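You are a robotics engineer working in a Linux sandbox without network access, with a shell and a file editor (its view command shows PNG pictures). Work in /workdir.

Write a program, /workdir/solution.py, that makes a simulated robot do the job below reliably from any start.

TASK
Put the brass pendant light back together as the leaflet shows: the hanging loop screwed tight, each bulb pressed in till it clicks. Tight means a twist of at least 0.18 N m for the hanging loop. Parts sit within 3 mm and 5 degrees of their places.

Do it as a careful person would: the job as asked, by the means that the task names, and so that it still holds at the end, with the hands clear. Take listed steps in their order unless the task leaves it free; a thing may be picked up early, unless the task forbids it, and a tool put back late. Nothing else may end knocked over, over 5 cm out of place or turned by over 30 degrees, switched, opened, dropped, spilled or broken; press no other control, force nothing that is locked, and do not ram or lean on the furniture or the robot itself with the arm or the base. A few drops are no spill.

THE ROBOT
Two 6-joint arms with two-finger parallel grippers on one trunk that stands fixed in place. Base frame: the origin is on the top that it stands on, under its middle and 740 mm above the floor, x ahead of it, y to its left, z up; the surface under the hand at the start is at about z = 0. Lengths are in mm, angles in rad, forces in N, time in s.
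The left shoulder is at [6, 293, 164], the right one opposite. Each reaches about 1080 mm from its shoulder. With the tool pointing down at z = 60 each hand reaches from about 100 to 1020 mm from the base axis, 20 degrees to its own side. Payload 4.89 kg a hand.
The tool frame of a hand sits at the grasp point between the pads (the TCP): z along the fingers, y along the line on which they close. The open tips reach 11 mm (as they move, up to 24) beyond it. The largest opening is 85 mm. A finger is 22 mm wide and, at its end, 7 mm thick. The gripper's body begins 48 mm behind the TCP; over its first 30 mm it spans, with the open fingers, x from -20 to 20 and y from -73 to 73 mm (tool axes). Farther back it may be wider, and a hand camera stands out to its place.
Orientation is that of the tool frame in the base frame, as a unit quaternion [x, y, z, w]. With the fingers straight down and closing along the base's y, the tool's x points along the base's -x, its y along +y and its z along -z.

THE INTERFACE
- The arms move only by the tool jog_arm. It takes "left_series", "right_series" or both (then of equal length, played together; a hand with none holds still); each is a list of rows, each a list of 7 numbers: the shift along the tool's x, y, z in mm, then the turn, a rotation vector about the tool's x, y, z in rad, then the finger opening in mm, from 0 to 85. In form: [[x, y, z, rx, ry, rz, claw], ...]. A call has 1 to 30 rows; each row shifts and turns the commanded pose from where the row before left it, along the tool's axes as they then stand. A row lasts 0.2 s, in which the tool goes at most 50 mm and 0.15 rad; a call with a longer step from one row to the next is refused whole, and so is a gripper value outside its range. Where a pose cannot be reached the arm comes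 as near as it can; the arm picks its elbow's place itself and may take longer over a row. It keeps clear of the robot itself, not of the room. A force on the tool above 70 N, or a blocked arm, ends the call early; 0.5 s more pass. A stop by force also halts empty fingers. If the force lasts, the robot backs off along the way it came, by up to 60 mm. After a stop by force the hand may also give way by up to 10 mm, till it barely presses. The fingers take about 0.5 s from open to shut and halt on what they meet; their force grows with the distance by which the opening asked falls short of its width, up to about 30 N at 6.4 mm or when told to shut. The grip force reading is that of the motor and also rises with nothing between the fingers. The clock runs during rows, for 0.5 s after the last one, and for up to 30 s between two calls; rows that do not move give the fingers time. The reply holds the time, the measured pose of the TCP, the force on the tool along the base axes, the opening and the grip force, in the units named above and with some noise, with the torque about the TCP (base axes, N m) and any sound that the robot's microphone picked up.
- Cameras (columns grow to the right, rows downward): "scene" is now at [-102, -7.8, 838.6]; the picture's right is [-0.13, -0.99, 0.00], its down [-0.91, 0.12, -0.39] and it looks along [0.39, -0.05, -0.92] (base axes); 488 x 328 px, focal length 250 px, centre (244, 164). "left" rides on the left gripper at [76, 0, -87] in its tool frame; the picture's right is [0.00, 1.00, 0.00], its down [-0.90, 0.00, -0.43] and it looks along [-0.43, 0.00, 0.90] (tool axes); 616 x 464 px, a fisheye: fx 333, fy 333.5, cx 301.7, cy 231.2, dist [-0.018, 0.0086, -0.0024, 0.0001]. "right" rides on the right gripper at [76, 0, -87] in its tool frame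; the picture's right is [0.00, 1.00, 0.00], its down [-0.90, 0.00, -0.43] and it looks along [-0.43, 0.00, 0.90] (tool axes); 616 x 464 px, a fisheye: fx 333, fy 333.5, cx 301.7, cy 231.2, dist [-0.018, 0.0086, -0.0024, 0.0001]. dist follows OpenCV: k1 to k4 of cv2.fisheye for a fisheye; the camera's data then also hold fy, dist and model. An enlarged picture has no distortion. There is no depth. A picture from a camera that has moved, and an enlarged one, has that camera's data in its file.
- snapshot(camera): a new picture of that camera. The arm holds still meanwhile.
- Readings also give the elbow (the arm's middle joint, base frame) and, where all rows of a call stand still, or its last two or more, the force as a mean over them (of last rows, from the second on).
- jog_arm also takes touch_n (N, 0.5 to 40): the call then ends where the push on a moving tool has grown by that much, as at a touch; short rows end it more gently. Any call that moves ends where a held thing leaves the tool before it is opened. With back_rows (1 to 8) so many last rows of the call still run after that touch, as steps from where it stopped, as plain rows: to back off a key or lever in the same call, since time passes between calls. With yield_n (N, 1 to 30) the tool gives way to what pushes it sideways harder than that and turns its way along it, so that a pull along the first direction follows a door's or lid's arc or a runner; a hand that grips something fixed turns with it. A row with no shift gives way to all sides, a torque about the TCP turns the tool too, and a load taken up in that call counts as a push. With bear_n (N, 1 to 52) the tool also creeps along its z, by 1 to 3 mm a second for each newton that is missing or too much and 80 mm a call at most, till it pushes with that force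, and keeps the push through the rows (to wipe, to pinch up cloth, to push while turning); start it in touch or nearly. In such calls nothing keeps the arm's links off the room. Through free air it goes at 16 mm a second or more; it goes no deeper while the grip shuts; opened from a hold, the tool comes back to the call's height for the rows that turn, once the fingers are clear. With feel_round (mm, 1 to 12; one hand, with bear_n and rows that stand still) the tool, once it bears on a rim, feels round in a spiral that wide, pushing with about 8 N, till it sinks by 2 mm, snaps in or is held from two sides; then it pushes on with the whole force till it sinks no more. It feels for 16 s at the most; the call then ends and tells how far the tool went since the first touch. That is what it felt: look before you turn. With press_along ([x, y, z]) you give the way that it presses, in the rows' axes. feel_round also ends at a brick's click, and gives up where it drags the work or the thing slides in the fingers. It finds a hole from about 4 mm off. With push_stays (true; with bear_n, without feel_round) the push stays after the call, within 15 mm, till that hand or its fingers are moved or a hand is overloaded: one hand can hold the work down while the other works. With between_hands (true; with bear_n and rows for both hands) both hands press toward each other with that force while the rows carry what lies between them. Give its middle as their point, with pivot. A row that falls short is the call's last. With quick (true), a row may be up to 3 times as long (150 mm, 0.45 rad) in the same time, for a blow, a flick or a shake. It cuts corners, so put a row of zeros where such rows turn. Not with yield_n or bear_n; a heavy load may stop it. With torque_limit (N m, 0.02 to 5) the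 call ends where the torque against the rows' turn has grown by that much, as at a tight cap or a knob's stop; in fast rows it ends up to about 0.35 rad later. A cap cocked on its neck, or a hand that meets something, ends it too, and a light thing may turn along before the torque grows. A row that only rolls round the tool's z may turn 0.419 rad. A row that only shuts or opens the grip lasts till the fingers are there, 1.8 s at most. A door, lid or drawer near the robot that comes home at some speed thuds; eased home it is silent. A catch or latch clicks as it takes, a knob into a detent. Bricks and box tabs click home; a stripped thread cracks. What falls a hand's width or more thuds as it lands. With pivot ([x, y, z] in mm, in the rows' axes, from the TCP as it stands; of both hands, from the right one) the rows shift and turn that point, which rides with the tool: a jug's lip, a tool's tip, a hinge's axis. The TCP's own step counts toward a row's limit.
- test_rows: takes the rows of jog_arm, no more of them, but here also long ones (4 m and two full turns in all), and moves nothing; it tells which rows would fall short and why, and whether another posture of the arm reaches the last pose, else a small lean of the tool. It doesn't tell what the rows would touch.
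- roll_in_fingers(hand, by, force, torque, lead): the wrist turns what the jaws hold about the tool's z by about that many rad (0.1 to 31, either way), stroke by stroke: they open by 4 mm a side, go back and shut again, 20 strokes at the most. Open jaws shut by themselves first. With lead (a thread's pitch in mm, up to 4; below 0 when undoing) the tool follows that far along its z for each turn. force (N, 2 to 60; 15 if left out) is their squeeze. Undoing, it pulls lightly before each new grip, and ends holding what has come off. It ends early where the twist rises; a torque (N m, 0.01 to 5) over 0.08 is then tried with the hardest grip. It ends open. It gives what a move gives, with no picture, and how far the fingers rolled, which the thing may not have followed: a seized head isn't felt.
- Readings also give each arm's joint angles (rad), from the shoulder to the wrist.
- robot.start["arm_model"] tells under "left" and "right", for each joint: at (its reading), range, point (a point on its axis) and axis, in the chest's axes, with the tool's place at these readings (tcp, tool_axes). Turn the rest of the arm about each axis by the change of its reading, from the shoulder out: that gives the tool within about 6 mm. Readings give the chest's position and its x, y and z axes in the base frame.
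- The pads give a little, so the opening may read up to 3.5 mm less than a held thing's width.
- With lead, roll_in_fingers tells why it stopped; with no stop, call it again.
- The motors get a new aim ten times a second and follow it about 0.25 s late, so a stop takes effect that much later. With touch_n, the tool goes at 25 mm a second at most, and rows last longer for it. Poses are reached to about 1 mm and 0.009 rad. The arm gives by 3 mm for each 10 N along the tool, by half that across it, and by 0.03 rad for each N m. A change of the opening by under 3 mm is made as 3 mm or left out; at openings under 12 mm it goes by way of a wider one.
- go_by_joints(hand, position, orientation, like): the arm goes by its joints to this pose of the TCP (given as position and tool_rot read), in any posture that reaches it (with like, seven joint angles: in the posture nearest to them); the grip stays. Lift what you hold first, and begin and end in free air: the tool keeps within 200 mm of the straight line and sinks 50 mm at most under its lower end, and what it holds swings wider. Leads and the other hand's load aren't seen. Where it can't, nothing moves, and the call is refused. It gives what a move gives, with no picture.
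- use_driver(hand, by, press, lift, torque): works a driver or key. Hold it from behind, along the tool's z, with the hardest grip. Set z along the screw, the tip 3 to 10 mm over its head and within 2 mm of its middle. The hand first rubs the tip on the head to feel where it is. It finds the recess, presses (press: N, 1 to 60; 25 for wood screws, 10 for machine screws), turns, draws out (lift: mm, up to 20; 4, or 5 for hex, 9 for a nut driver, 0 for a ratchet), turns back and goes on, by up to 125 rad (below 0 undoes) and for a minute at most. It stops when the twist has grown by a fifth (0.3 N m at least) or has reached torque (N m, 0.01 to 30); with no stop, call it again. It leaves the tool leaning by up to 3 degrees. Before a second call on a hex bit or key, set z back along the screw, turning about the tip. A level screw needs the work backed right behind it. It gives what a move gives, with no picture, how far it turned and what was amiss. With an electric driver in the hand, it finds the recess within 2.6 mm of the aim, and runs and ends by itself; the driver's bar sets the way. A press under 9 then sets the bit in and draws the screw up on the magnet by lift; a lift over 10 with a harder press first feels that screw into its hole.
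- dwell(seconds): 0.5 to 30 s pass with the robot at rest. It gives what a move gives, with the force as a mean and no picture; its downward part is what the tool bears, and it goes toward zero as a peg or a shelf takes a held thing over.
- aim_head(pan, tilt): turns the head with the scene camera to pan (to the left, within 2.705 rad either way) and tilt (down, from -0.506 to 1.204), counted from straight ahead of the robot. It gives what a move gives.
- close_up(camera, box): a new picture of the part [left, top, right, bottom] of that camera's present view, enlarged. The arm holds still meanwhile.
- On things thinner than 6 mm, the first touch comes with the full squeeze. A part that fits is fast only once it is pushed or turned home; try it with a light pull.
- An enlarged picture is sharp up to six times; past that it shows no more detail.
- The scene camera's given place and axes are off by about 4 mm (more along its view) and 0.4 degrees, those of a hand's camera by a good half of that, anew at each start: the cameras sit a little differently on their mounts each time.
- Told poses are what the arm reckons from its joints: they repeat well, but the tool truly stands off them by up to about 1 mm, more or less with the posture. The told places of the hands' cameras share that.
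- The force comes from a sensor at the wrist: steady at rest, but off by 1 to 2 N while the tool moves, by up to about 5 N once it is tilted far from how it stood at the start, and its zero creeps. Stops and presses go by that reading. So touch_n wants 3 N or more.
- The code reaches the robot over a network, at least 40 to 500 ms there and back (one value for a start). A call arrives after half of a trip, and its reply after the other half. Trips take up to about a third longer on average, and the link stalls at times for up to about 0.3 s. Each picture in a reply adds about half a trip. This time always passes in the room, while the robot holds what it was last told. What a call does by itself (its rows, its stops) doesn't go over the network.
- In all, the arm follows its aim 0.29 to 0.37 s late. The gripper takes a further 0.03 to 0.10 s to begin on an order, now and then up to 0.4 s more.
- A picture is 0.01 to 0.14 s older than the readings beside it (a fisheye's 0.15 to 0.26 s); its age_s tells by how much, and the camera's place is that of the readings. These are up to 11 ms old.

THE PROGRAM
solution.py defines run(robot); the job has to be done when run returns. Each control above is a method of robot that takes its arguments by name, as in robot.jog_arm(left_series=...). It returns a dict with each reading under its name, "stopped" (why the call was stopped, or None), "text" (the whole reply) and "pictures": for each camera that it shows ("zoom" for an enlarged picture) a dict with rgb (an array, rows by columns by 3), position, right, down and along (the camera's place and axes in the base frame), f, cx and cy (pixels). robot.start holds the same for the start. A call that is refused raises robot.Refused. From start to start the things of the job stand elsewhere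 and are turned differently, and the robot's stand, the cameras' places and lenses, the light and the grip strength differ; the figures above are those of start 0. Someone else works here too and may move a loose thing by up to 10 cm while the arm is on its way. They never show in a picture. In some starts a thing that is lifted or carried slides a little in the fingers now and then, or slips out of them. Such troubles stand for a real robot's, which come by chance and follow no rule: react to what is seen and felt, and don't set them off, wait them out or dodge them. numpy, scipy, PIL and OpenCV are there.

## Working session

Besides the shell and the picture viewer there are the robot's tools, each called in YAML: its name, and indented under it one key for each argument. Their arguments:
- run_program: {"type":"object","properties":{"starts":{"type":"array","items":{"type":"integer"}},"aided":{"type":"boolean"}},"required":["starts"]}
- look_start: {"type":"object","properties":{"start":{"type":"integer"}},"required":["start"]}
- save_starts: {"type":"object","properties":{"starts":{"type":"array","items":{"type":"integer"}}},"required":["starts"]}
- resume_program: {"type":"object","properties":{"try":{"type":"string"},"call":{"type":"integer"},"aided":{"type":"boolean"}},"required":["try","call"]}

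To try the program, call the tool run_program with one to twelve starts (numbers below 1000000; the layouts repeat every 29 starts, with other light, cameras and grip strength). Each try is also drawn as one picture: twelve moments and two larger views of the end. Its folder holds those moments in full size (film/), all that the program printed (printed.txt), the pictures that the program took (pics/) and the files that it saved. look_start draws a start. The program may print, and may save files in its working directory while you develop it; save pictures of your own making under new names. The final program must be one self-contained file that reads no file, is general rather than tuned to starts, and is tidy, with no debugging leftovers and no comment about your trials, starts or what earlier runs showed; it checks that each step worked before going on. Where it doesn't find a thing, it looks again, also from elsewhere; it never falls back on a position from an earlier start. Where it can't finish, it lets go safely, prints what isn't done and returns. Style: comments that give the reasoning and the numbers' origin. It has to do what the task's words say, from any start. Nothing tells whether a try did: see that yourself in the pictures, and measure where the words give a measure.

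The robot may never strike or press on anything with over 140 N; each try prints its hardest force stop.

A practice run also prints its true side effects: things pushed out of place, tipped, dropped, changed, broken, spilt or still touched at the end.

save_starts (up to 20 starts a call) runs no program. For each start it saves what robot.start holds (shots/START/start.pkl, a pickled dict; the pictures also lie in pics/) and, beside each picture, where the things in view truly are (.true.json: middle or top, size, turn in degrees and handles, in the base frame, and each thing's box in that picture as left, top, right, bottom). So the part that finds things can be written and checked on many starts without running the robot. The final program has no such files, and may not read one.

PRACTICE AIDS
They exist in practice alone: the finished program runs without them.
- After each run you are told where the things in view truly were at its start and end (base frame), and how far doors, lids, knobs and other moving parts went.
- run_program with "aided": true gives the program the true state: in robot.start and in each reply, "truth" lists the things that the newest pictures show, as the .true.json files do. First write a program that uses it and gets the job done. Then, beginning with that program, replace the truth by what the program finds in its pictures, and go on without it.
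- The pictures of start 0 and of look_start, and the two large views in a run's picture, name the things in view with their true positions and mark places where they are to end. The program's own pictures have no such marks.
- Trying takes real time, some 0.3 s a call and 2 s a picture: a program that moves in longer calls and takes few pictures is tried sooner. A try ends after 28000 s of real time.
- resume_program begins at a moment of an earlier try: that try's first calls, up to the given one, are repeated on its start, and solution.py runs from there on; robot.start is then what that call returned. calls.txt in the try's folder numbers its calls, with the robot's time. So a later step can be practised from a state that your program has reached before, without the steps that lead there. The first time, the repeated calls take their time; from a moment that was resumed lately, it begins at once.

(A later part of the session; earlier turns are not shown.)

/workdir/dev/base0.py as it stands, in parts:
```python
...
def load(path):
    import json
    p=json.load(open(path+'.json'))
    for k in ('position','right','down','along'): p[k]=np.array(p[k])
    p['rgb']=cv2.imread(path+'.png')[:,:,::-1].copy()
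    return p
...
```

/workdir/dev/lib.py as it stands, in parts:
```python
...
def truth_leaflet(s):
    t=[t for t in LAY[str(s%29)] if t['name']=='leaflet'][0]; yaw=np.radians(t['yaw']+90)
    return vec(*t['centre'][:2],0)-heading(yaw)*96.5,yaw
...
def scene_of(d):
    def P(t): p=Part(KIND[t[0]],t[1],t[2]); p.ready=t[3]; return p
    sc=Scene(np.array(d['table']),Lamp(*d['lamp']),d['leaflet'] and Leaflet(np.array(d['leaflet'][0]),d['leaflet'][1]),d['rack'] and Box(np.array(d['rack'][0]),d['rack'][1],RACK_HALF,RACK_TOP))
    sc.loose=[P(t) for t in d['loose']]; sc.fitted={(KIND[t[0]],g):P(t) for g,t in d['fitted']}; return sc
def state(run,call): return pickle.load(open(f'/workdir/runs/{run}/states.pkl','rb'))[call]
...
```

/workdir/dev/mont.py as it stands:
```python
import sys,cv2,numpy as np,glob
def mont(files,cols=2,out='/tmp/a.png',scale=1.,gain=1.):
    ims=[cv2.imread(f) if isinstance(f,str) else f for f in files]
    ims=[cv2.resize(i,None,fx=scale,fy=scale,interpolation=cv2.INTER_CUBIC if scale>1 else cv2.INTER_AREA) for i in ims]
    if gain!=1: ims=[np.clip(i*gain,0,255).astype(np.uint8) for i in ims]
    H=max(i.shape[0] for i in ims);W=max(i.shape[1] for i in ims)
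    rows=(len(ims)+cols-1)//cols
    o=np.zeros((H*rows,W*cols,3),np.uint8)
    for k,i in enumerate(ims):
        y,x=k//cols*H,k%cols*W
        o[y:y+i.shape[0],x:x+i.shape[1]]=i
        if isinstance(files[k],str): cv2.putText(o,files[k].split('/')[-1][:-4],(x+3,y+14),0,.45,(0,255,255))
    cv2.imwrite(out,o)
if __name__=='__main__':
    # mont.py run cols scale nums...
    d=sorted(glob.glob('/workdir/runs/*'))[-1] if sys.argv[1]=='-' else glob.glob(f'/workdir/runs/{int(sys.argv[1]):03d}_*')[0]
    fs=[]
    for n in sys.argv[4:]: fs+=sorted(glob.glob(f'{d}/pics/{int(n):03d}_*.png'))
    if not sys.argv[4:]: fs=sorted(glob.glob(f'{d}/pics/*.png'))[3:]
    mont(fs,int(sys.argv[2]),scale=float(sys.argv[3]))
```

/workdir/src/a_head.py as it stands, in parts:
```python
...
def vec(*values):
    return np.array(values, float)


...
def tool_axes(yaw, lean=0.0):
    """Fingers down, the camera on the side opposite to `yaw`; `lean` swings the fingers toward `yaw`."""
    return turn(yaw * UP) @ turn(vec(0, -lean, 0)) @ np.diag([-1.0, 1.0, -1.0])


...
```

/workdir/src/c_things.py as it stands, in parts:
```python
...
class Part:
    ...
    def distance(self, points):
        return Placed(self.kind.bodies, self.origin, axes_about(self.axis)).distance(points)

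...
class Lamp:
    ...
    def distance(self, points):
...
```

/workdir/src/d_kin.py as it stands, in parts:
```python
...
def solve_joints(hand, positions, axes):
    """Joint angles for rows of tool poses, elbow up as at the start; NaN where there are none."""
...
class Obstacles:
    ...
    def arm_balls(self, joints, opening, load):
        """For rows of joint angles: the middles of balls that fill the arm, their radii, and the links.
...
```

```bash
cd /workdir; cat src/g_find.py; cat dev/spy.py dev/lib.py dev/p1.py dev/mk.sh
```

```text
# ----------------------------------------------------------------------------------------------
# Finding things: their shapes are matched to their colours, in several pictures at once
# ----------------------------------------------------------------------------------------------

CELL = 4.0
TABLE_GRID = np.stack(np.meshgrid(np.arange(-220, 800, CELL), np.arange(-820, 820, CELL), [0.0], indexing="ij"), -1)[:, :, 0]


def tint_of(picture):
    """The picture's colours against those of the table close by, and where the table shows."""
    red, green, blue = cv2.split(np.log(cv2.GaussianBlur(picture.rgb, (0, 0), 0.8) + 6))
    tint = np.dstack([green, red - green, blue - green])
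    small = cv2.resize(tint, None, fx=1 / 8, fy=1 / 8, interpolation=cv2.INTER_AREA)
    # The table's green is the commonest colour among those that light and cameras can make of it.
    greens = small[(abs(small[..., 1:] - (-0.11, -0.17)) < 0.115).all(-1)]
    if len(greens) < 20:
        raise Trouble("the table is not in the picture")
    table = np.median(greens, 0)
    for blur, tolerance in ((12, 0.07), (5, 0.045)):
        weight = (norm((small - table)[..., 1:]) < tolerance).astype(np.float32)[..., None]
        table = (cv2.GaussianBlur(small * weight, (0, 0), blur) + 0.01 * table) \
            / (cv2.GaussianBlur(weight, (0, 0), blur)[..., None] + 0.01)
    return tint - cv2.resize(table.astype(np.float32), tint.shape[1::-1], interpolation=cv2.INTER_LINEAR)


class View:
    """A picture sorted by colour. `free` marks where it shows the table, or unknown things on it."""

    def __init__(self, picture, robot):
        self.picture, self.tint = picture, tint_of(picture)
        self.free, self.matches = np.ones(self.tint.shape[:2], np.uint8), {}
        self.cover_balls(robot)

    def layers(self, colour):
        """For each pixel: whether it is free and has this colour, and whether it is free."""
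        if colour not in self.matches:
            self.matches[colour] = colour.match(self.tint)
        return np.dstack([self.matches[colour] * self.free, self.free.astype(np.float32)])

    def scale(self, point):
        """Pixels for each mm at this point."""
        return self.picture.focal[0] / norm(point - self.picture.position)

    def paint(self, wires, grow=0.0):
        """The pixels of a body, grown by so many mm."""
        mask = np.zeros_like(self.free)
        wires = wires[((wires - self.picture.position) @ self.picture.axes[:, 2] > 10).all(1)]
        if len(wires):
            pixels = np.clip(self.picture.project(wires), -9999, 9999)
            thickness = max(1, round((WIRE_GAP + 2 * grow) * self.scale(wires.mean((0, 1)))))
            cv2.polylines(mask, list(np.round(16 * pixels).astype(np.int32)), True, 1, thickness, cv2.LINE_8, 4)
        return mask

    def cover(self, wires, grow=2.0):
        self.free[self.paint(wires, grow) > 0] = 0

    def cover_balls(self, balls):
        balls = balls[(balls[:, :3] - self.picture.position) @ self.picture.axes[:, 2] > 10]
        # The fisheye draws a ball up to a fifth wider near its edge.
        for pixel, radius in zip(self.picture.project(balls[:, :3]), 1.2 * balls[:, 3] * self.scale(balls[:, :3]) + 3):
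            cv2.circle(self.free, np.clip(pixel, -9999, 9999).astype(int).tolist(), int(radius), 0, -1)

    def cover_floor(self, table):
        rows, columns = np.indices(np.array(self.free.shape) // 4) * 4 + 1.5
        rays = self.picture.rays(np.dstack([columns, rows]))
        places = self.picture.position[:2] - self.picture.position[2] * rays[..., :2] / np.minimum(rays[..., 2:], -1e-3)
        inside = ((places > table[0]) & (places < table[1])).all(-1).astype(np.uint8)
        self.free *= cv2.resize(inside, self.free.shape[::-1], interpolation=cv2.INTER_NEAREST)


def colour_map(views, colour, height, blur):
    """Over the table's grid: how much of what the views show at this height has the colour."""
    places = TABLE_GRID + height * UP
    total = sum(sample(view.layers(colour), view.picture.project(places)) for view in views)
    total = cv2.GaussianBlur(total, (0, 0), blur / CELL)
    return total[..., 0] / (total[..., 1] + 0.3)


def patches_of(views, colour, height, blur, count):
    """The places on the table where most of a colour shows at this height, the strongest first."""
    share = colour_map(views, colour, height, blur)
    peaks = (share >= cv2.dilate(share, np.ones((5, 5), np.uint8))) & (share > 0.12)
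    return TABLE_GRID[peaks][np.argsort(-share[peaks])[:count]]


def shape_scores(layers, wires, shifts):
    """For each shift of a body: the share of its pixels that have the colour, less that of a band round it.

    layers: pairs of a view and its layers for that colour. Also returns how much of the body is in
    sight, 1 being about 600 pixels; with too little the score is drawn toward 0.
    """
    middle, sums = wires.mean((0, 1)), np.zeros((2, len(shifts), 2))
    for view, layer in layers:
        centre, scale = view.picture.project(middle), view.scale(middle)
        if not view.picture.shows(centre, -25 * scale):
            continue
        body = view.paint(wires)
        inner, outer = (cv2.dilate(body, np.ones((2 * reach + 1,) * 2, np.uint8)) for reach in (1, int(2.5 + 3 * scale)))
        moves = view.picture.project(middle + shifts) - centre
        for total, mask in zip(sums, (body, outer - inner)):
            if mask.any():
                pixels = cv2.findNonZero(mask)[:, 0]
                some = pixels[np.linspace(0, len(pixels) - 1, 150).astype(int)]
                total += sample(layer, some + moves[:, None]).mean(1) * np.sqrt(len(pixels)) / 25
    inside, outside = sums[..., 0] / (sums[..., 1] + 0.2)
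    return inside - outside, sums[0, :, 1]


def square(reach, step):
    steps = np.arange(-reach, reach + step / 2, step)
    return np.array([(x, y, 0) for x in steps for y in steps])


def best_pose(views, colour, wires_at, place, yaws, reach):
    """Searches round `place` and over the yaws for a body's best match. Returns (score, place, yaw)."""
    layers = [(view, view.layers(colour)) for view in views]
    step, yaw_step = reach / 4, yaws[1] - yaws[0] if len(yaws) > 1 else 0
    while True:
        shifts = square(4 * step, step)
        scores = np.array([shape_scores(layers, wires_at(place, yaw), shifts)[0] for yaw in yaws])
        which, where = np.unravel_index(scores.argmax(), scores.shape)
        place, yaw = place + shifts[where], yaws[which]
        if step < 1 or scores.max() < 0.15:
            return scores.max(), place, yaw
        step, yaw_step = step / 2.6, yaw_step / 2.6
        yaws = yaw + yaw_step * np.arange(-2, 3) if yaw_step else yaws


def find_table(views):
    """The table's lowest and highest x and y."""
    green = colour_map(views, GREEN, 0, 3) > 0.4
    rows, columns = (np.flatnonzero(green.sum(axis) > 40)[[0, -1]] for axis in (1, 0))
    return TABLE_GRID[rows, columns, :2]


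def find_lamp(views):
    """The lamp, or None. Its arms repeat every third of a turn and its plate every quarter."""
    found = []
    for place in patches_of(views, BRASS_OR_WOOD, 30, 28, 2):
        _, place, yaw = best_pose(views, BRASS_OR_WOOD, lambda at, yaw: Lamp(at, yaw).wires(), place, np.arange(-6, 6) * np.pi / 18, 20)
        found += [best_pose(views, BRASS_OR_WOOD, lambda at, yaw: Lamp(at, yaw).wires(), place, [yaw + third * 2 * np.pi / 3], 3)
                  for third in range(3)]
    score, place, yaw = max(found, key=lambda pose: pose[0], default=(0, None, None))
    return Lamp(place, yaw) if score > 0.45 else None


def find_rack(views):
    """The wooden rack that the bulbs came from, or None."""
    score, place, yaw = max((best_pose(views, WOOD, lambda at, yaw: Box(at, yaw, RACK_HALF, RACK_TOP).wires(), place,
                                       np.arange(-9, 9) * np.pi / 18, 40) for place in patches_of(views, WOOD, RACK_TOP, 22, 5)),
                            key=lambda pose: pose[0], default=(0, None, None))
    return Box(place, yaw, RACK_HALF, RACK_TOP) if score > 0.45 else None


def find_leaflet(views):
    """The leaflet, or None: a sheet that is white just inside its lower and side edges, and not outside."""
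    slope, layers = unit(vec(LEAFLET_DEPTH, 0, LEAFLET_TOP)), [view.layers(WHITE) for view in views]

    def marks(inset):
        low = [max(inset, 0) * slope + vec(min(inset, 0), y, 0) for y in np.linspace(-190, 190, 16)]
        return low + [up * slope + vec(0, side * (LEAFLET_HALF - inset), 0) for side in (-1, 1) for up in range(20, 170, 20)]

    def score(edges, yaw, inset):
        points = edges[:, None, None] + np.array([marks(inset), marks(-inset)]) @ turn(yaw * UP).T
        total = sum(sample(layer, view.picture.project(points)).sum(2) for view, layer in zip(views, layers))
        return (total[..., 0] / (total[..., 1] + 10)) @ vec(1, -1)

    edges, yaws, inset = TABLE_GRID[90::6, ::6].reshape(-1, 3), np.arange(-3, 4) * 0.12, 20
    for _ in range(4):
        scores = np.array([score(edges, yaw, inset) for yaw in yaws])
        which, where = np.unravel_index(scores.argmax(), scores.shape)
        edge, yaw = edges[where], yaws[which]
        edges, yaws, inset = edge + square(1.5 * inset, inset / 3), yaw + (yaws - yaws[3]) / 2.5, max(inset / 2, 4)
    return Leaflet(edge, yaw) if scores.max() > 0.3 else None


def match_part(views, kind, place, rise, yaws, reach):
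    """The best match of a part that rests in this way near `place`: (score, part)."""
    if abs(rise) > 1 and kind is not LOOP:
        yaws = [0.0]
    score, place, yaw = best_pose(views, kind.colour, lambda at, yaw: kind.resting(at, rise, yaw).wires(), place, yaws, reach)
    return score, kind.resting(place, rise, yaw)


def score_of(views, part):
    """A part's score where it is thought to be, and how much of it would be in sight there."""
    scores, sight = shape_scores([(view, view.layers(part.kind.colour)) for view in views], part.wires(), square(3, 1.5))
    return scores.max(), sight.min()


def find_parts(views, known, counts, any_rest):
    """Brings the list of loose parts up to date from these views; their pixels get covered.

    known:    the parts as last seen. They are kept unless their place is in sight and empty.
    counts:   how many of each kind lie on the table
    any_rest: whether things may have fallen and rest in other ways than the usual one
    """
    seen, unseen = [], []

    def accept(part):
        seen.append(part)
        for view in views:
            view.cover(part.wires())

    # Tall things go first, as they hide others.
    for part in sorted(known, key=lambda part: -part.middle[2]):
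        score, sight = score_of(views, part)
        if score > 0.42:
            accept(part)
        elif sight < 0.6 or score > 0.25:
            unseen.append(part)
            for view in views:
                view.cover(part.wires())
    for kinds in ((COLUMN,), (DISH,), (SHADE,), (SLEEVE,), (BULB,), (COLLAR, LOOP)):
        def wanted(kind):
            return counts[kind] - sum(part.kind is kind for part in seen)

        candidates = [match_part(views, kind, place, rise, np.arange(16) * np.pi / 8, 6 + 0.6 * kind.radius)
                      for kind in kinds if wanted(kind)
                      for rise in (kind.rests if any_rest else kind.rests[:1])
                      for place in patches_of(views, kind.colour, kind.resting(UP, rise).middle[2], kind.radius / 2, wanted(kind) + 3)]
        for score, part in sorted(candidates, key=lambda pair: -pair[0]):
            if wanted(part.kind) and score > 0.42 and score_of(views, part)[0] > 0.42:
                # If none is missing, this can only be one from out of sight that was moved, by 10 cm at most.
                alike = sorted((other for other in unseen if other.kind is part.kind), key=lambda other: norm(other.middle - part.middle))
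                if len(alike) == wanted(part.kind):
                    if norm(alike[0].middle - part.middle) > 115:
                        continue
                    unseen.remove(alike[0])
                accept(part)
    return seen + unseen

# ---- development only ----
import time as _time, pickle as _pickle, traceback as _tb
np.set_printoptions(precision=1, suppress=True, linewidth=200)
_LOG=open('log.txt','w'); _S=dict(n=0,t=0,truth=[],job=None,states={},pics=[])
def _log(*a): print(f"{_S['n']:4d} {_S['t']:6.1f}",*a,file=_LOG,flush=True)
def _short(k): return k.name.split()[-1]
class _Spy:
    def __init__(s,robot): s.r=robot; s.start=robot.start; s.Refused=robot.Refused
    def __getattr__(s,name):
        def call(**k):
            _S['n']+=1
            try: r=getattr(s.r,name)(**k)
            except s.r.Refused as e: _log('REFUSED',name,e); raise
            _S['t']=r.get('time_s',_S['t'])
            if r.get('truth') and name in('snapshot','close_up'): _S['truth']=r['truth']
            extra=[l[:170] for l in r['text'].split('\n') if not re.match(r'(left|right)[_ ](?!hand)|time_s|chest|head |stopped in',l)]
            h=k.get('hand') or ('left' if 'left_series' in k else 'right')
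            if name=='test_rows':
                if 'fall short' in r['text']: _log('   test_rows',r['text'][:300].replace('\n',' '))
            elif name in('jog_arm','roll_in_fingers') and (r['stopped'] or extra or len(k)>1):
                _log('     ',name[:4],h[0],{a:b for a,b in k.items() if 'series' not in a and a not in('press_along','hand')},'at',np.array(r[h+'_position']),'F',np.array(r[h+'_contact_force']),'w',r[h+'_width'],'|',(r['stopped'] or '')[:90].replace('the force on the tool changed by as much as was asked','TOUCH'),extra)
            return r
        return call
def _true(part):
    c=[t for t in _S['truth'] if t['name']==part.kind.name]
    if not c: return ''
    t=min(c,key=lambda t:norm(vec(*t['centre'])-part.middle)); return f"true-est {vec(*t['centre'])-part.middle} tilt {t.get('tilt')} yaw {t.get('yaw')}"
def _overlay(name,picture,bodies,origin,axes):
    im=np.clip(picture.rgb[:,:,::-1],0,255).astype(np.uint8).copy()
    P,_=outline_of(bodies,spacing=2.5)((picture.position-origin)@axes)
    for u,v in np.clip(picture.project(origin+P@axes.T),-999,9999): cv2.circle(im,(int(u*16),int(v*16)),18,(0,0,255),-1,cv2.LINE_AA,4)
    cv2.putText(im,f"{_S['n']} {name}",(4,26),0,.9,(0,255,255),2); cv2.imwrite(f"o{_S['n']:04d}_{name.split()[0]}.jpg",im,[1,80])
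def _wrapf(name,after):
    f=globals()[name]
    def g(*a,**k):
        r=f(*a,**k); after(r,*a,**k); return r
    globals()[name]=g
def _a(r,pic,body,foot): _log('   peg',r[0],'moved',r[0]-foot,f'{r[1]:.2f}'); _overlay(f'peg {r[1]:.2f}',pic,[body],r[0],np.eye(3))
_wrapf('fit_peg',_a)
def _a(r,pic,part,hid,reach):
    _log('   rest',_short(part.kind),r[0].middle,'moved',r[0].middle-part.middle,f'yaw {np.degrees(r[0].yaw):.0f} ({np.degrees(r[0].yaw-part.yaw):.0f}) share {r[1]:.2f} reach {reach}',_true(r[0]))
    if reach!=5: _overlay(f'rest {r[1]:.2f}',pic,part.kind.bodies,r[0].origin,axes_about(r[0].axis))
_wrapf('fit_resting',_a)
def _a(r,pic,held,across,w,downs):
    j=_S['job']; pose=j.arms[j.grasp.hand].measured; _log('   held',_short(held.kind),'moved',r[0].origin-held.origin,f'lean {np.degrees(lean_of(r[0])):.1f} ({np.degrees(lean_of(r[0])-lean_of(held)):.1f}) share {r[1]:.2f}',_true(carried(r[0],*pose)))
    _pickle.dump(dict(jpg=cv2.imencode('.png',pic.rgb.astype(np.uint8))[1],cam=(pic.position,pic.axes,pic.focal,pic.centre),held=(held.kind.name,held.origin,held.axis),w=w,downs=downs,across=across,pose=pose,truth=[t for t in _S['truth'] if t['name']==held.kind.name]),open(f"h{_S['n']:04d}.pkl",'wb'))
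    l=unit(np.cross(across,r[0].axis)); _overlay(f'held {r[1]:.2f}',pic,held.kind.bodies,r[0].origin,np.stack([l,np.cross(r[0].axis,l),r[0].axis],1))
_wrapf('fit_held',_a)
def _a(r,pic,part,bodies,hid): _log('   seat',_short(part.kind),f'{r[0]:.1f} share {r[1]:.2f}',_true(part)); _overlay(f'seat {r[0]:.1f} {r[1]:.2f}',pic,part.kind.bodies,part.origin+r[0]*UP,axes_about(part.axis))
_wrapf('fit_seated',_a)
def _dump(j):
    sc=j.scene; P=lambda p:(p.kind.name,p.origin.tolist(),p.axis.tolist(),p.ready)
    d=dict(table=sc.table.tolist(),lamp=(sc.lamp.centre.tolist(),float(sc.lamp.yaw)),leaflet=sc.leaflet and (sc.leaflet.edge.tolist(),float(np.arctan2(sc.leaflet.axes[1,0],sc.leaflet.axes[0,0]))),
        rack=sc.rack and (sc.rack.centre.tolist(),float(np.arctan2(sc.rack.axes[1,0],sc.rack.axes[0,0]))),loose=[P(p) for p in sc.loose],fitted=[(k[1],P(p)) for k,p in sc.fitted.items()],
        pegs=[(k,v.tolist()) for k,v in j.pegs.items()],mounts={h:(m[0].tolist(),m[1].tolist()) for h,m in j.mounts.items()},openings={h:a.opening for h,a in j.arms.items()},
        lenses={h:(l.focal.tolist(),l.centre.tolist(),list(l.dist)) for h,l in j.lenses.items()})
    _S['states'][_S['n']]=d; _pickle.dump(_S['states'],open('states.pkl','wb'))
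def _load(j,d):
    K={k.name:k for k in LEAFLET_ORDER}
    def P(t): p=Part(K[t[0]],t[1],t[2]); p.ready=t[3]; return p
    sc=j.scene=Scene(np.array(d['table']),Lamp(*d['lamp']),d['leaflet'] and Leaflet(np.array(d['leaflet'][0]),d['leaflet'][1]),d['rack'] and Box(np.array(d['rack'][0]),d['rack'][1],RACK_HALF,RACK_TOP))
    sc.loose=[P(t) for t in d['loose']]; sc.fitted={(K[t[0]],g):P(t) for g,t in d['fitted']}
    j.pegs={tuple(k):np.array(v) for k,v in d['pegs']}; j.mounts={h:tuple(map(np.array,m)) for h,m in d['mounts'].items()}
    for h,a in j.arms.items(): a.opening=d['openings'][h]
def _wrapm(cls,name,before=None,after=None):
    f=getattr(cls,name)
    def g(s,*a,**k):
        t=_time.process_time()
        if before: before(s,*a,**k)
        try: r=f(s,*a,**k)
        except Trouble as e:
            if not getattr(e,'told',0): _log('TROUBLE in',name,':',e); e.told=1
            raise
        if after: after(s,r,_time.process_time()-t,*a,**k)
        return r
    setattr(cls,name,g)
_wrapm(Job,'step',lambda s,k:(_log('STEP',_short(k)),_dump(s)))
_wrapm(Job,'recover',lambda s,k:_log('RECOVER'))
_wrapm(Job,'press_home',lambda s,k,p:_log('PRESS_HOME'))
_wrapm(Job,'put_down',lambda s:_log('  put_down'),lambda s,r,t:_log('  laid',s.scene.loose[-1].middle,f'rise {s.scene.loose[-1].rise:.2f}'))
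_wrapm(Job,'lower',None,lambda s,r,t,seat,free:_log(f'  lowered to {s.foot()-seat}'))
_wrapm(Job,'line_up',None,lambda s,r,t:_log(f'  lined up peg {r.peg} yaw {np.degrees(r.yaw):.0f} gap {r.gap:.1f} miss',(carried(s.held,*s.arms[s.grasp.hand].measured).origin-s.peg(s.grasp.hand,r.peg))[:2]))
_wrapm(Job,'reach',None,lambda s,r,t,g:_log(f"  gripped w {s.arms[g.hand].read('width')} ({g.width:.1f}) gap {g.gap:.1f}"))
_wrapm(Scene,'next_move',None,lambda s,r,t,k:_log(f"  plan {_short(r[0].part.kind)} at {r[0].part.middle} {r[0].hand} {'fit' if r[1] else 'SHIFT'} lean {np.degrees(lean_of(r[0].held)):.0f} tilt {np.degrees(np.arccos(min(1,-r[0].axes[2,2]))):.0f} w {r[0].width:.0f} gap {r[0].gap:.1f} merit {r[0].merit:.1f} ({t:.0f}s)"))
_wrapm(Observer,'survey',lambda s:_log('SURVEY'),lambda s,r,t:_log('  lamp',s.scene.lamp.centre,round(s.scene.lamp.yaw,3),'missing',[_short(k) for k in LEAFLET_ORDER if s.scene.missing(k)],'rack',s.scene.rack and s.scene.rack.centre,'leaflet',s.scene.leaflet and s.scene.leaflet.edge,f'({t:.0f}s)',[f'{_short(p.kind)}{p.middle[:2].round()}' for p in s.scene.loose]))
def _a(s,*a,**k): _S['before']=list(s.scene.loose)
def _b(s,r,t,*a,**k):
    if _S['before'] and set(_S['before'])!=set(s.scene.loose): _log('  CHANGE gone',[f'{_short(p.kind)}{p.middle.round()}' for p in _S['before'] if p not in s.scene.loose],'new',[f'{_short(p.kind)}{p.middle.round()} r{p.rise:.1f} {_true(p)}' for p in s.scene.loose if p not in _S['before']])
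_wrapm(Observer,'update',_a,_b)
_wrapm(Observer,'travel',None,lambda s,r,t,h,p,*a,**k:r or _log('   no travel',h,p))
_init=Job.__init__
def _newinit(s,robot):
    d=globals().get('STATE')
    if d: robot.start=dict(robot.start,pictures={h:dict(rgb=np.zeros((464,616,3)),position=[0,0,0],right=[1,0,0],down=[0,1,0],along=[0,0,1],f=l[0][0],fy=l[0][1],cx=l[1][0],cy=l[1][1],dist=l[2]) for h,l in d['lenses'].items()})
    _init(s,robot); _S['job']=s
    if d:
        _load(s,d); _S['n']=STATE_CALL
        def first(): s.survey=lambda *a:Job.survey(s,*a)
        s.survey=first; s.measure_pegs=lambda:None
Job.__init__=_newinit
_run=run
def run(robot):
    try: globals().get('experiment',_run)(_Spy(robot))
    except Exception: _log(_tb.format_exc()); raise
    _log('FINAL',[(t['name'].split()[-1],t['centre'],t.get('tilt')) for t in _S['truth'] if t['name'] in [k.name for k in LEAFLET_ORDER]]); _log('END',f'cpu {_time.process_time():.0f}')

_wrapm(Job,'holds_fast',None,lambda s,r,t,free:_log('  holds_fast',r,s.arm.read('contact_force')-free))
import glob, os, sys
os.environ["OMP_NUM_THREADS"]=os.environ["OPENBLAS_NUM_THREADS"]="1"
for _f in sorted(glob.glob('/workdir/src/[a-x]_*.py')): exec(compile(open(_f).read(),_f,'exec'),globals())
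np.set_printoptions(precision=2, suppress=True, linewidth=170)
import pickle, json, time
from mont import mont
def loadpic(path):
    p=json.load(open(path+'.json')); p['rgb']=cv2.imread(path+'.png')[:,:,::-1].copy(); return Picture(p)
def rundir(n): return glob.glob(f'/workdir/runs/{n:03d}_*')[0]
def runpic(n,k): return loadpic(glob.glob(f'{rundir(n)}/pics/{k:03d}_*.png')[0][:-4])
def startof(s): return pickle.load(open(f'/workdir/shots/{s}/start.pkl','rb'))
def mounted(pic,mount):
    "told camera pose -> calibrated"
    R=pic.axes@MOUNT_AXES.T; tcp=pic.position-R@MOUNT
    return pic.placed(tcp+R@mount[0],R@mount[1]),tcp,R
def draw(pic,outline,origin,axes,im=None,col=(0,0,255),gain=1.):
    if im is None: im=np.clip(pic.rgb[:,:,::-1]*gain,0,255).astype(np.uint8).copy()
    P,_=outline((pic.position-origin)@axes)
    for u,v in pic.project(origin+P@axes.T): cv2.circle(im,(int(u*16),int(v*16)),14,col,-1,cv2.LINE_AA,4)
    return im
def label(im,t):
    cv2.putText(im,t,(4,im.shape[0]-8),0,.7,(0,255,255),2); return im
def runpics(n,M):
    "calibrated pictures of an experiment run: {call: (picture, readings)}"
    log=pickle.load(open(rundir(n)+'/log.pkl','rb')); fs=[f for f in sorted(glob.glob(rundir(n)+'/pics/*.png')) if '/000_' not in f][-len(log):]; out={}
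    for f,(h,r) in zip(fs,log):
        p=loadpic(f[:-4]); R=p.axes@MOUNT_AXES.T
        out[int(os.path.basename(f)[:3])]=(p.placed(np.array(r[h+'_position'])+R@M[h][0],R@M[h][1]),r)
    return out
def mounts(s):
    st=startof(s); return {h:find_mount(Picture(st['pictures'][h]),st[h+'_width']) for h in SIDE}
def rect(pic,O,U,V,ur,vr,sc=3,grid=10,gain=1.,lab=2):
    us=np.arange(ur[0],ur[1],1/sc); vs=np.arange(vr[1],vr[0],-1/sc); uu,vv=np.meshgrid(us,vs)
    m=pic.project(np.array(O,float)+uu[...,None]*np.array(U,float)+vv[...,None]*np.array(V,float)).astype(np.float32)
    im=np.clip(cv2.remap(pic.rgb[:,:,::-1].copy(),m[...,0],m[...,1],cv2.INTER_CUBIC)*gain,0,255).astype(np.uint8); o=im.copy()
    for u in range(int(np.ceil(ur[0]/grid))*grid,int(ur[1]),grid):
        x=int(round((u-ur[0])*sc)); cv2.line(o,(x,0),(x,o.shape[0]),(0,255,255) if u%(grid*lab)==0 else (0,140,140))
    for v in range(int(np.ceil(vr[0]/grid))*grid,int(vr[1]),grid):
        y=int(round((vr[1]-v)*sc)); cv2.line(o,(0,y),(o.shape[1],y),(0,255,255) if v%(grid*lab)==0 else (0,140,140))
    o=cv2.addWeighted(o,.3,im,.7,0)
    for u in range(int(np.ceil(ur[0]/grid/lab))*grid*lab,int(ur[1]),grid*lab): cv2.putText(o,str(u),(int((u-ur[0])*sc)-8,12),0,.4,(0,255,0))
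    for v in range(int(np.ceil(vr[0]/grid/lab))*grid*lab,int(vr[1]),grid*lab): cv2.putText(o,str(v),(0,int((vr[1]-v)*sc)+4),0,.4,(0,255,0))
    return o
def frame_of(held):
    level = unit(np.cross(vec(0, 1, 0), held.axis)); return np.stack([level, np.cross(held.axis, level), held.axis], 1)
def drawheld(p,f,w,gain=1.3):
    F=frame_of(f); return draw(p,outline_of(f.kind.bodies,[Fingers(w,f.origin,F)]),f.origin,F,gain=gain)
KIND={k.name:k for k in LEAFLET_ORDER}
LAY=json.load(open('/workdir/layouts.json'))
def truth_parts(s):
    out=[]
    for t in (LAY[str(s%29)] if np.isscalar(s) else s):
        k=KIND.get(t['name'])
        if k is None: continue
        c=vec(*t['centre'])
        if k is BULB: ax=heading(np.radians(t['yaw']+180)); c[2]=9.55
        elif k is LOOP: ax=heading(np.radians(t['yaw']-90))*np.cos(.3)-UP*np.sin(.3); c[2]=9.3
        else: ax=UP; c[2]=k.height/2
        out.append(Part(k,c-ax*k.height/2,ax))
    return out
def truth_leaflet(s):
    t=[t for t in LAY[str(s%29)] if t['name']=='leaflet'][0]; yaw=np.radians(t['yaw']+90)
    return vec(*t['centre'][:2],0)-heading(yaw)*96.5,yaw
def surveys():
    for d in sorted(glob.glob('/workdir/runs/01[78]_*'),key=lambda d:int(d.split('start')[1])):
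        s=int(d.split('start')[1]); st,log=pickle.load(open(d+'/survey.pkl','rb'))
        M={h:find_mount(Picture(st['pictures'][h]),85) for h in SIDE}; out=[]
        for h,r,data,_ in log:
            p=Picture(data); R=p.axes@MOUNT_AXES.T
            out.append((h,r,p.placed(np.array(r[h+'_position'])+R@M[h][0],R@M[h][1])))
        yield s,out
LAMPS=json.load(open('/workdir/lamps.json'))
def truth_scene(s):
    c=vec(*LAMPS[str(s%29)]); sc=Scene(np.array([c+(-386,-604),c+(404,606)]),Lamp(c,0.),Leaflet(*truth_leaflet(s)),Box(vec(*(c+{27:(-54,-175),28:(-140,-222)}.get(s%29,(-70,-255))),0),0.,RACK_HALF,RACK_TOP)); sc.loose=truth_parts(s); return sc
def short(k): return k.name.split()[-1]
def scene_of(d):
    def P(t): p=Part(KIND[t[0]],t[1],t[2]); p.ready=t[3]; return p
    sc=Scene(np.array(d['table']),Lamp(*d['lamp']),d['leaflet'] and Leaflet(np.array(d['leaflet'][0]),d['leaflet'][1]),d['rack'] and Box(np.array(d['rack'][0]),d['rack'][1],RACK_HALF,RACK_TOP))
    sc.loose=[P(t) for t in d['loose']]; sc.fitted={(KIND[t[0]],g):P(t) for g,t in d['fitted']}; return sc
def state(run,call): return pickle.load(open(f'/workdir/runs/{run}/states.pkl','rb'))[call]
def heldpic(f):
    d=pickle.load(open(f,'rb')); pos,ax,fo,ce=d['cam']
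    p=Picture(dict(rgb=cv2.imdecode(d['jpg'],1),position=pos,right=ax[:,0],down=ax[:,1],along=ax[:,2],f=fo[0],fy=fo[1],cx=ce[0],cy=ce[1]))
    h=Part(KIND[d['held'][0]],*d['held'][1:]); P,A=d['pose']; c=carried(h,P,A).middle
    t=min(d['truth'],key=lambda t:norm(vec(*t['centre'])-c)) if d['truth'] else None
    d['true']=(vec(*t['centre'])-P)@A if t else None
    return p,h,d
from lib import *
for s in map(int,sys.argv[1:]):
    sc=truth_scene(s); t=time.time(); o=[]; n=0
    try:
        for kind in LEAFLET_ORDER:
            while sc.open_pegs(kind):
                g,on=sc.next_move(kind); p=g.part; rest=sc.changed(gone=[p]); n+=1
                if n>30: raise Trouble('endless')
                if on:
                    pl=rest.placings(g.hand,g.held,g.width)[0]; sc=rest.changed(fitted=[(kind,pl.peg)])
                    if g.merit<15 or g.gap<3.5 or kind is LOOP: o.append(f"{short(kind)}:{g.hand[0]}{np.degrees(lean_of(g.held)):.0f}m{g.merit:.0f}g{g.gap:.0f}p{pl.gap:.0f}")
                else:
                    l=rest.good_laying(g,g.held); sc=rest.changed(added=[l[2]])
                    o.append(f"[{short(kind)}>{short(p.kind)} {g.hand[0]} w{g.width:.0f} t{np.degrees(np.arccos(-g.axes[2,2])):.0f} g{g.gap:.1f} by{norm(l[2].middle-p.middle):.0f}]")
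    except Trouble as e: o.append(f'**{e}**')
    print(s,*o,f'{time.time()-t:.0f}s',flush=True)
#!/bin/bash
# mk.sh [dev files]: src + dev files -> solution.py
cd /workdir/dev; cat /workdir/src/[a-x]_*.py "$@" > /workdir/solution.py; python3 -m py_compile /workdir/solution.py; date
```

```bash
cd /workdir/runs; ls 027_start52 | grep -v '^[oh][0-9]' | head; grep -i -n "leant\|leaflet" 027_start52/log.txt 027_start36/log.txt | cut -c1-330 | head -20; grep -n "stopped by\|blocked\|70 N" 027_start52/log.txt 027_start36/log.txt | cut -c1-250 | head
```

```text
calls.txt
film
film.png
log.txt
pics
printed.txt
solution.py
states.pkl
027_start52/log.txt:2:  22   24.6   lamp [300.  20.   0.] 0.0 missing [] rack [ 230.5 -235.     0. ] leaflet [463.5 302.2   0. ] (24s) ['column[280. 200.]', 'dish[206.  12.]', 'dish[314. 428.]', 'dish[114. 279.]', 'shade[ 554. -138.]', 'shade[ 346. -246.]', 'shade[366. -86.]', 'sleeve[460.  48.]', 'sleeve[243. 455.]', 'sleeve[14
027_start52/log.txt:143: 309  616.8       jog_ l {'touch_n': 12.0} at [304.5  35.8 160.5] F [-2.4 -4.  -3.3] w 25.9 | stopped in row 12 (left hand): TOUCH; the  ['the left forearm leant on something, up to 6 N']
027_start52/log.txt:146: 315  626.4       jog_ l {'touch_n': 12.0} at [308.8  35.3 161.3] F [ 0.3 -4.6 -2. ] w 25.9 | stopped in row 6 (left hand): TOUCH; the c ['the left forearm leant on something, up to 8 N']
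027_start36/log.txt:2:  22   22.2   lamp [300.  19.   0.] 0.0 missing [] rack [ 228.9 -237.7    0. ] leaflet [476.8 337.8   0. ] (23s) ['column[294. 187.]', 'dish[520. -34.]', 'dish[382. 242.]', 'dish[136. 190.]', 'shade[ 452. -432.]', 'shade[ 518. -182.]', 'shade[332. -58.]', 'sleeve[575.  80.]', 'sleeve[459.  62.]', 'sleeve[36
027_start36/log.txt:137: 286  558.2       jog_ l {'touch_n': 12.0} at [308.8  35.4 160.2] F [-1.3 -0.9  3. ] w 25.6 | stopped in row 12 (left hand): TOUCH; the  ['the left forearm leant on something, up to 9 N']
027_start36/log.txt:140: 292  567.7       jog_ l {'touch_n': 12.0} at [312.2  34.7 160.7] F [-2.7 -0.1  2.5] w 25.6 | stopped in row 6 (left hand): TOUCH; the c ['the left forearm leant on something, up to 8 N']
```

```bash
cd /workdir; cat src/g_fit.py; grep -n "^def \|^class \|^[A-Z_, ]* = " src/f_camera.py
```

```text
# ----------------------------------------------------------------------------------------------
# Close measurements in enlarged pictures. Each gives its result and the share of the edges found.
# ----------------------------------------------------------------------------------------------

# A model that lies on its part finds 0.4 to 0.8 of its edges, one beside it about 0.15.
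CLEAR_SHARE, FAINT_SHARE = 0.3, 0.18


class Screen:
    """What may hide a part, in the part's own axes. `hiding` gives the distance from points in the picture's frame."""

    def __init__(self, hiding, origin, axes):
        self.hiding, self.origin, self.axes = hiding, origin, axes

    def distance(self, points):
        return self.hiding(self.origin + points.reshape(-1, 3) @ self.axes.T).reshape(points.shape[:-1])


def to_fingers(points, opening):
    """Distance from points in the tool's axes to the fingers, taken as two blocks."""
    x, y, z = points.T
    return np.max([abs(x) - 11.7, abs(abs(y) - opening / 2 - 7) - 7.5, z - fingertip(opening) - 0.7], 0)


def fit_peg(picture, body, foot):
    """Measures the foot point of the rod or of a socket, seen from straight above."""
    values, share = fit_outline(picture, outline_of([body], spacing=1.0), lambda v: (foot + (*v, 0), np.eye(3)), (7, 7), (1, 1))
    return foot + (*values, 0), share


def fit_resting(picture, part, hiding, reach):
    """Measures a part on the table, where it can only slide and turn about the vertical."""
    kind, frame = part.kind, axes_about(part.axis)
    count = 2 if part.standing and kind is not LOOP else 3

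    def posed(values):
        axes = turn(values[2:].sum() * UP) @ frame
        return part.middle + (*values[:2], 0) - axes[:, 2] * kind.height / 2, axes

    outline = outline_of(kind.bodies, [Screen(hiding, part.origin, frame)])
    lever = max(kind.radius, kind.height / 3)
    values, share = fit_outline(picture, outline, posed, vec(reach, reach, reach / lever)[:count], (1, 1, lever)[:count])
    origin, axes = posed(values)
    return Part(kind, origin, axes[:, 2]), share


def fit_held(picture, held, across, opening, downs):
    """Measures a part between the pads, in a picture that is placed in the tool's axes.

    The pads leave it free to slide along x and z and to swing about y. Its weight can only have
    drawn it along `downs`, the ways that were downward since it was last seen. A swing looks much
    like a slide along the line of sight, so it is believed only where no slide fits.
    """
    kind = held.kind
    grip = np.clip((vec(0, 0, fingertip(opening) - kind.inset) - held.origin) @ held.axis, 0, kind.height)
    level = unit(np.cross(across, held.axis))
    frame = np.stack([level, np.cross(held.axis, level), held.axis], 1)

    def fit(guess, reach):
        def posed(values):
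            axes = turn(vec(0, values[3:].sum(), 0)) @ frame
            return held.origin + guess + grip * (held.axis - axes[:, 2]) + values[:3], axes

        outline = outline_of(kind.bodies, [Screen(lambda points: to_fingers(points, opening), held.origin + guess, frame)])
        values, share = fit_outline(picture, outline, posed, reach, (1, 1, 1, max(kind.radius, kind.height / 3))[:len(reach)])
        origin, axes = posed(values)
        return Part(kind, origin - (0, values[1], 0), axes[:, 2]), share  # the play along y is only the camera's error

    found, share = fit(0 * UP, (3, 1, 3))
    slid = max((fit(length * down, (4, 1, 4)) for down in downs for length in (6, 13, 20)), key=lambda pair: pair[1])
    found, share = slid if slid[1] > share + 0.04 else (found, share)
    if share < CLEAR_SHARE:
        return max((found, share), fit(0 * UP, (12, 0, 12, 0.5)), key=lambda pair: pair[1])
    # Along the line of sight one picture is good to some 1.5 mm only, less than the grasp itself
    # is. That part of a slide is believed as far as the part has plainly slid across the picture.
    slide, sight = found.origin - held.origin, unit((held.middle - picture.position) * (1, 0, 1))
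    along = slide @ sight
    found.origin -= sight * along / (1 + (max(norm(slide - along * sight), abs(along) / 2) / 2) ** 4)
    return found, share


def fit_seated(picture, part, bodies, hiding):
    """Measures how far above its expected height a part on a peg stands, from 5 mm below to 15 mm above."""
    frame, aside = axes_about(part.axis), unit(np.cross(UP, part.origin - picture.position))
    outline = outline_of(bodies, [Screen(hiding, part.origin, frame)])
    values, share = fit_outline(picture, outline, lambda v: (part.origin + v[0] * aside + (v[1] + 5) * UP, frame), (3, 10), (1, 1))
    return values[1] + 5, share


6:MOUNT = vec(75.7, 0, -87)
7:MOUNT_AXES = np.array([[0, 1, 0], [-0.9028, 0, -0.43], [-0.43, 0, 0.9028]]).T
10:class Picture:
58:def sample(image, pixels):
67:def edge_field(image, blur):
82:def fit_outline(picture, outline, posed, reach, levers):
127:def outline_of(bodies, screens=(), spacing=1.5):
138:def find_mount(picture, opening):
```

```bash
cd /workdir/runs; sed -n 132,150p 027_start52/log.txt | cut -c1-260; echo; sed -n 128,141p 027_start36/log.txt | cut -c1-260; python3 - <<'E'
import pickle
print(sorted(pickle.load(open('/workdir/runs/027_start52/states.pkl','rb')))[:12])
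E
sed -n 309,310p 027_start52/calls.txt | cut -c1-400; ls 027_start52/film
```

```text
 287  550.9   laid [ 340.  -460.     9.2] rise -0.30
 287  550.9 STEP loop
 287  550.9   plan loop at [ 340.  -460.     9.2] left fit lean 107 tilt 8 w 26 gap 5.5 merit 11.5 (2s)
 294  564.9    rest loop [ 340.8 -460.7    9.2] moved [-0.4  0.5  0. ] yaw -29 (1) share 0.45 reach 7 true-est [-0.8 -1.3 -0.2] tilt 107 yaw 59.0
 298  584.9       jog_ l {'touch_n': 5.0} at [ 307.9 -438.6   31.7] F [ 0.3 -0.1 -0.1] w 40.0 |  []
 299  587.1       jog_ l {'touch_n': 5.0} at [ 329.2 -450.3   30.8] F [-0.1 -0.3 -0.2] w 40.0 |  []
 300  587.1    rest loop [ 340.9 -461.2    9.2] moved [ 0.1 -0.5  0. ] yaw -29 (-0) share 0.46 reach 4 true-est [-0.9 -0.8 -0.2] tilt 107 yaw 59.0
 301  589.9   gripped w 25.9 (25.9) gap 6.1
 302  594.0       jog_ l {'touch_n': 12.0} at [ 329.6 -396.4   58.5] F [ 0.1  0.1 -0.9] w 25.9 |  []
 307  608.4    held loop moved [-0.5  0.  -0.4] lean 107.1 (0.0) share 0.37 true-est [-1.  -1.6  1.1] tilt 2 yaw 0.0
 308  613.6   lined up peg None yaw 255 gap 5.3 miss [-0.2 -0. ]
 309  616.8       jog_ l {'touch_n': 12.0} at [304.5  35.8 160.5] F [-2.4 -4.  -3.3] w 25.9 | stopped in row 12 (left hand): TOUCH; the  ['the left forearm leant on something, up to 6 N']
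 309  616.8   lowered to [-1.2 -0.4 -0.4]
 313  623.1   holds_fast False [ 0.  -0.1 -0.3]
 315  626.4       jog_ l {'touch_n': 12.0} at [308.8  35.3 161.3] F [ 0.3 -4.6 -2. ] w 25.9 | stopped in row 6 (left hand): TOUCH; the c ['the left forearm leant on something, up to 8 N']
 319  632.7   holds_fast False [ 0.4  0.  -0.3]
 321  636.0       jog_ l {'touch_n': 12.0} at [306.2  39.1 161. ] F [ 0.2 -3.9 -2.5] w 25.9 | stopped in row 6 (left hand): TOUCH; the c []
 325  642.4   holds_fast False [0.2 0.2 0.1]
 327  645.6       jog_ l {'touch_n': 12.0} at [302.9  38.7 161.2] F [ 0.8 -4.4 -2.2] w 25.9 | stopped in row 6 (left hand): TOUCH; the c []

 269  523.0 STEP loop
 269  523.0   plan loop at [ 300.  -180.     9.2] left fit lean -107 tilt 0 w 26 gap 6.9 merit 10.9 (1s)
 273  525.7    rest loop [ 300.  -179.8    9.2] moved [ 0.7 -0.5  0. ] yaw 120 (-0) share 0.48 reach 7 true-est [-1.   0.8 -0.2] tilt 107 yaw -148.0
 276  535.1       jog_ l {'touch_n': 5.0} at [ 306.7 -192.8   32.1] F [-0.7  0.5  1.1] w 40.4 |  []
 277  535.1    rest loop [ 300.  -179.     9.2] moved [0.  0.8 0. ] yaw 118 (-1) share 0.48 reach 4 true-est [-1.   0.  -0.2] tilt 107 yaw -148.0
 278  537.9   gripped w 25.6 (25.9) gap 6.9
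 279  539.8       jog_ l {'touch_n': 12.0} at [ 306.4 -192.6   56.9] F [ 0.4 -0.3 -1.3] w 25.6 |  []
 284  550.5    held loop moved [ 0.3 -0.   0.2] lean -107.1 (0.0) share 0.63 true-est [0.5 0.  1.4] tilt 1 yaw -36.0
 285  555.1   lined up peg None yaw 60 gap 4.4 miss [-0.3  0. ]
 286  558.2       jog_ l {'touch_n': 12.0} at [308.8  35.4 160.2] F [-1.3 -0.9  3. ] w 25.6 | stopped in row 12 (left hand): TOUCH; the  ['the left forearm leant on something, up to 9 N']
 286  558.2   lowered to [-0.8  0.2 -0.9]
 290  564.5   holds_fast False [ 0.5  0.1 -1.9]
 292  567.7       jog_ l {'touch_n': 12.0} at [312.2  34.7 160.7] F [-2.7 -0.1  2.5] w 25.6 | stopped in row 6 (left hand): TOUCH; the c ['the left forearm leant on something, up to 8 N']
 296  573.9   holds_fast False [ 0.2  0.3 -1. ]
[48, 69, 89, 156, 222, 287, 359, 429, 496, 564, 629, 694]
309 616.8 s jog_arm
310 618.4 s jog_arm
00_0s.png
01_65s.png
02_135s.png
03_218s.png
04_344s.png
05_537s.png
06_824s.png
07_1016s.png
08_1254s.png
09_1548s.png
10_2070s.png
11_2449s.png
```

```bash
cd /workdir/dev; cat > q1.py <<'E'
from lib import *
for run,call,pos,yaw,lean in (('027_start52',287,(304.5,35.8,160.5),255,107.1),('027_start36',269,(308.8,35.4,160.2),60,-107.1)):
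    d=state(run,call); sc=scene_of(d); print(d['leaflet'],truth_leaflet(int(run[9:])))
    axes=tool_axes(np.radians(yaw),np.radians(lean)); q=solve_joints('left',vec(*pos),axes); print(q)
    room=sc.room('left'); pts,rad,links,nh,nw=room.arm_balls(q,26,None)
    g=sc.leaflet.distance(pts[0])-rad
    for i in np.argsort(g)[:4]: print(i,nh,nw,pts[0,i],rad[i],g[i].round(1),'local',(pts[0,i]-sc.leaflet.edge)@sc.leaflet.axes)
    for l in links[3:]: print('   ',l[0][0],l[1][0],l[2])
E
python3 q1.py
```

```text
([463.5, 302.1666666666667, 0.0], 0.036480000000000005) (array([463.56, 300.63,   0.  ]), np.float64(0.03490658503988659))
[[0.09 0.65 2.11 0.13 0.34 2.11]]
182 172 188 [463.64 398.2  138.74] 41.0 22.2 local [  3.64  95.96 138.74]
199 172 188 [461.92 378.27 138.74] 42.0 23.3 local [  1.19  76.11 138.74]
183 172 188 [461.11 368.9  138.74] 41.0 25.3 local [  0.04  66.78 138.74]
184 172 188 [458.58 339.61 138.74] 41.0 28.4 local [ -3.55  37.6  138.74]
    [315.5  387.9  502.25] [303.46 248.42 502.25] 60
    [315.76 390.89 502.25] [461.92 378.27 138.74] 42
    [463.64 398.2  138.74] [450.99 251.74 138.74] 41
    [463.99 250.62 146.15] [364.37 259.22  89.34] 41
    [368.08 273.07  84.93] [337.15 157.67 121.69] 40
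([476.83333333333337, 337.83333333333337, 0.0], -0.0192) (array([478.51, 337.68,   0.  ]), np.float64(-0.017453292519943295))
[[ 0.13  0.64  1.98  0.37  0.49 -0.62]]
182 172 188 [506.43 373.   166.76] 41.0 14.3 local [ 28.92  35.73 166.76]
199 172 188 [503.76 353.18 166.76] 42.0 15.3 local [ 26.63  15.86 166.76]
183 172 188 [502.51 343.86 166.76] 41.0 17.2 local [ 25.56   6.52 166.76]
184 172 188 [498.59 314.73 166.76] 41.0 20.2 local [ 22.19 -22.69 166.76]
    [308.71 376.42 506.01] [290.03 237.67 506.01] 60
    [309.11 379.39 506.01] [503.76 353.18 166.76] 42
    [506.43 373.   166.76] [486.82 227.32 166.76] 41
    [496.17 226.06 178.42] [424.45 235.71  89.04] 41
    [431.62 248.13  84.63] [371.88 144.66 121.39] 40
```

View /workdir/runs/027_start36/film/05_537s.png

```text
The path /workdir/runs/027_start36/film/05_537s.png does not exist. Please provide a valid path.
```

```bash
cd /workdir; python3 -c "
import json
L=json.load(open('layouts.json'));print([t for t in L['7'] if t['name']=='leaflet'])"; ls runs/027_start36/film; grep -c . runs/027_start36/log.txt; grep -n "leant" runs/0*/log.txt | cut -c1-40 | sed 's/:.*//' | sort | uniq -c; grep -h -o "the [a-z]* [a-z ]* leant on something" runs/0*/log.txt | sort | uniq -c
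```

```text
[{'name': 'leaflet', 'centre': [575.0, 336.0, 133.0], 'size': [420.0, 193.0, 265.0], 'yaw': -91.0, 'tilt': 0, 'foot_top_z': [0.0, 265.0], 'box': [481, 112, 670, 341]}]
00_0s.png
01_64s.png
02_174s.png
03_274s.png
04_528s.png
05_809s.png
06_1115s.png
07_1373s.png
08_1885s.png
09_2323s.png
10_3005s.png
11_3241s.png
784
      1 runs/021_start11/log.txt
      1 runs/021_start15/log.txt
      1 runs/023_start11/log.txt
      2 runs/027_start36/log.txt
      2 runs/027_start49/log.txt
      2 runs/027_start52/log.txt
      4 the left forearm leant on something
      5 the right forearm leant on something
```

```bash
cd /workdir; grep -B3 "leant" runs/021_start11/log.txt runs/021_start15/log.txt runs/023_start11/log.txt runs/027_start49/log.txt | cut -c6-290; python3 - <<'E'
import cv2,numpy as np,glob
fs=['/workdir/runs/027_start36/film/04_528s.png','/workdir/runs/027_start36/film/05_809s.png']
ims=[cv2.imread(f) for f in fs]; print([i.shape for i in ims]); cv2.imwrite('/tmp/m.png',np.hstack(ims))
E
```

```text
021_start11/log.txt- 124  220.8       jog_ r {'touch_n': 12.0} at [ 165.1 -176.4   56.9] F [-1.  -0.1 -1.6] w 26.1 |  []
021_start11/log.txt- 128  227.7    held loop moved [0.1 0.  0.1] lean -107.3 (0.0) share 0.40 true-est [-0.7 -0.8  1. ] tilt 0 yaw -31.0
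021_start11/log.txt- 130  232.2   lined up peg None yaw 60 gap 6.1 miss [-0.2 -0.4]
021_start11/log.txt: 131  235.4       jog_ r {'touch_n': 12.0} at [ 309.  -114.4  161.1] F [-4.2  1.8  0.4] w 26.1 | stopped in row 12 (right hand): TOUCH; the ['the right forearm leant on something, up to 6 N']

021_start15/log.txt- 173  317.3       jog_ r {'touch_n': 12.0} at [ 368.2 -341.5   55.9] F [ 0.8  0.5 -1.5] w 25.6 |  []
021_start15/log.txt- 177  325.0    held loop moved [-1.1  0.  -1.9] lean -92.0 (0.0) share 0.30 true-est [-1.6 -1.2  3.2] tilt 0 yaw -46.0
021_start15/log.txt- 179  329.6   lined up peg None yaw 45 gap 7.0 miss [-0.2 -0.6]
021_start15/log.txt: 180  332.4       jog_ r {'touch_n': 12.0} at [312.3 -17.7 165.2] F [-2.3 -2.6 -3.1] w 25.6 | stopped in row 11 (right hand): TOUCH; the ['the right forearm leant on something, up to 5 N']

023_start11/log.txt-right_joint angles: [0.73, 0.902, 0.0, 1.342, 0.353, 1.874, 0.101]
023_start11/log.txt-right_elbow: [304.0, -193.0, 428.0]
023_start11/log.txt-right joints allow a turn about the tool's z of: [2.967, -3.142]
023_start11/log.txt:the right forearm leant on something, up to 6 N

027_start49/log.txt- 129  243.3       jog_ r {'touch_n': 12.0} at [259.1 -45.9 161.5] F [ 1.9 -5.   2.5] w 26.0 | stopped in row 12 (right hand): TOUCH; the []
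027_start49/log.txt- 129  243.3   lowered to [-0.8 -0.3  0.3]
027_start49/log.txt- 133  249.5   holds_fast False [-0.1 -0.4 -0.9]
027_start49/log.txt: 135  252.6       jog_ r {'touch_n': 12.0} at [262.5 -45.4 162.4] F [ 2.  -5.8  2.7] w 26.0 | stopped in row 6 (right hand): TOUCH; the  ['the right forearm leant on something, up to 6 N']
027_start49/log.txt- 139  258.8   holds_fast False [-0.3 -0.2 -0.8]
027_start49/log.txt: 141  261.9       jog_ r {'touch_n': 12.0} at [260.7 -43.1 162.2] F [ 1.9 -5.4  1.6] w 26.0 | stopped in row 6 (right hand): TOUCH; the  ['the right forearm leant on something, up to 5 N']
[(400, 640, 3), (400, 640, 3)]
```

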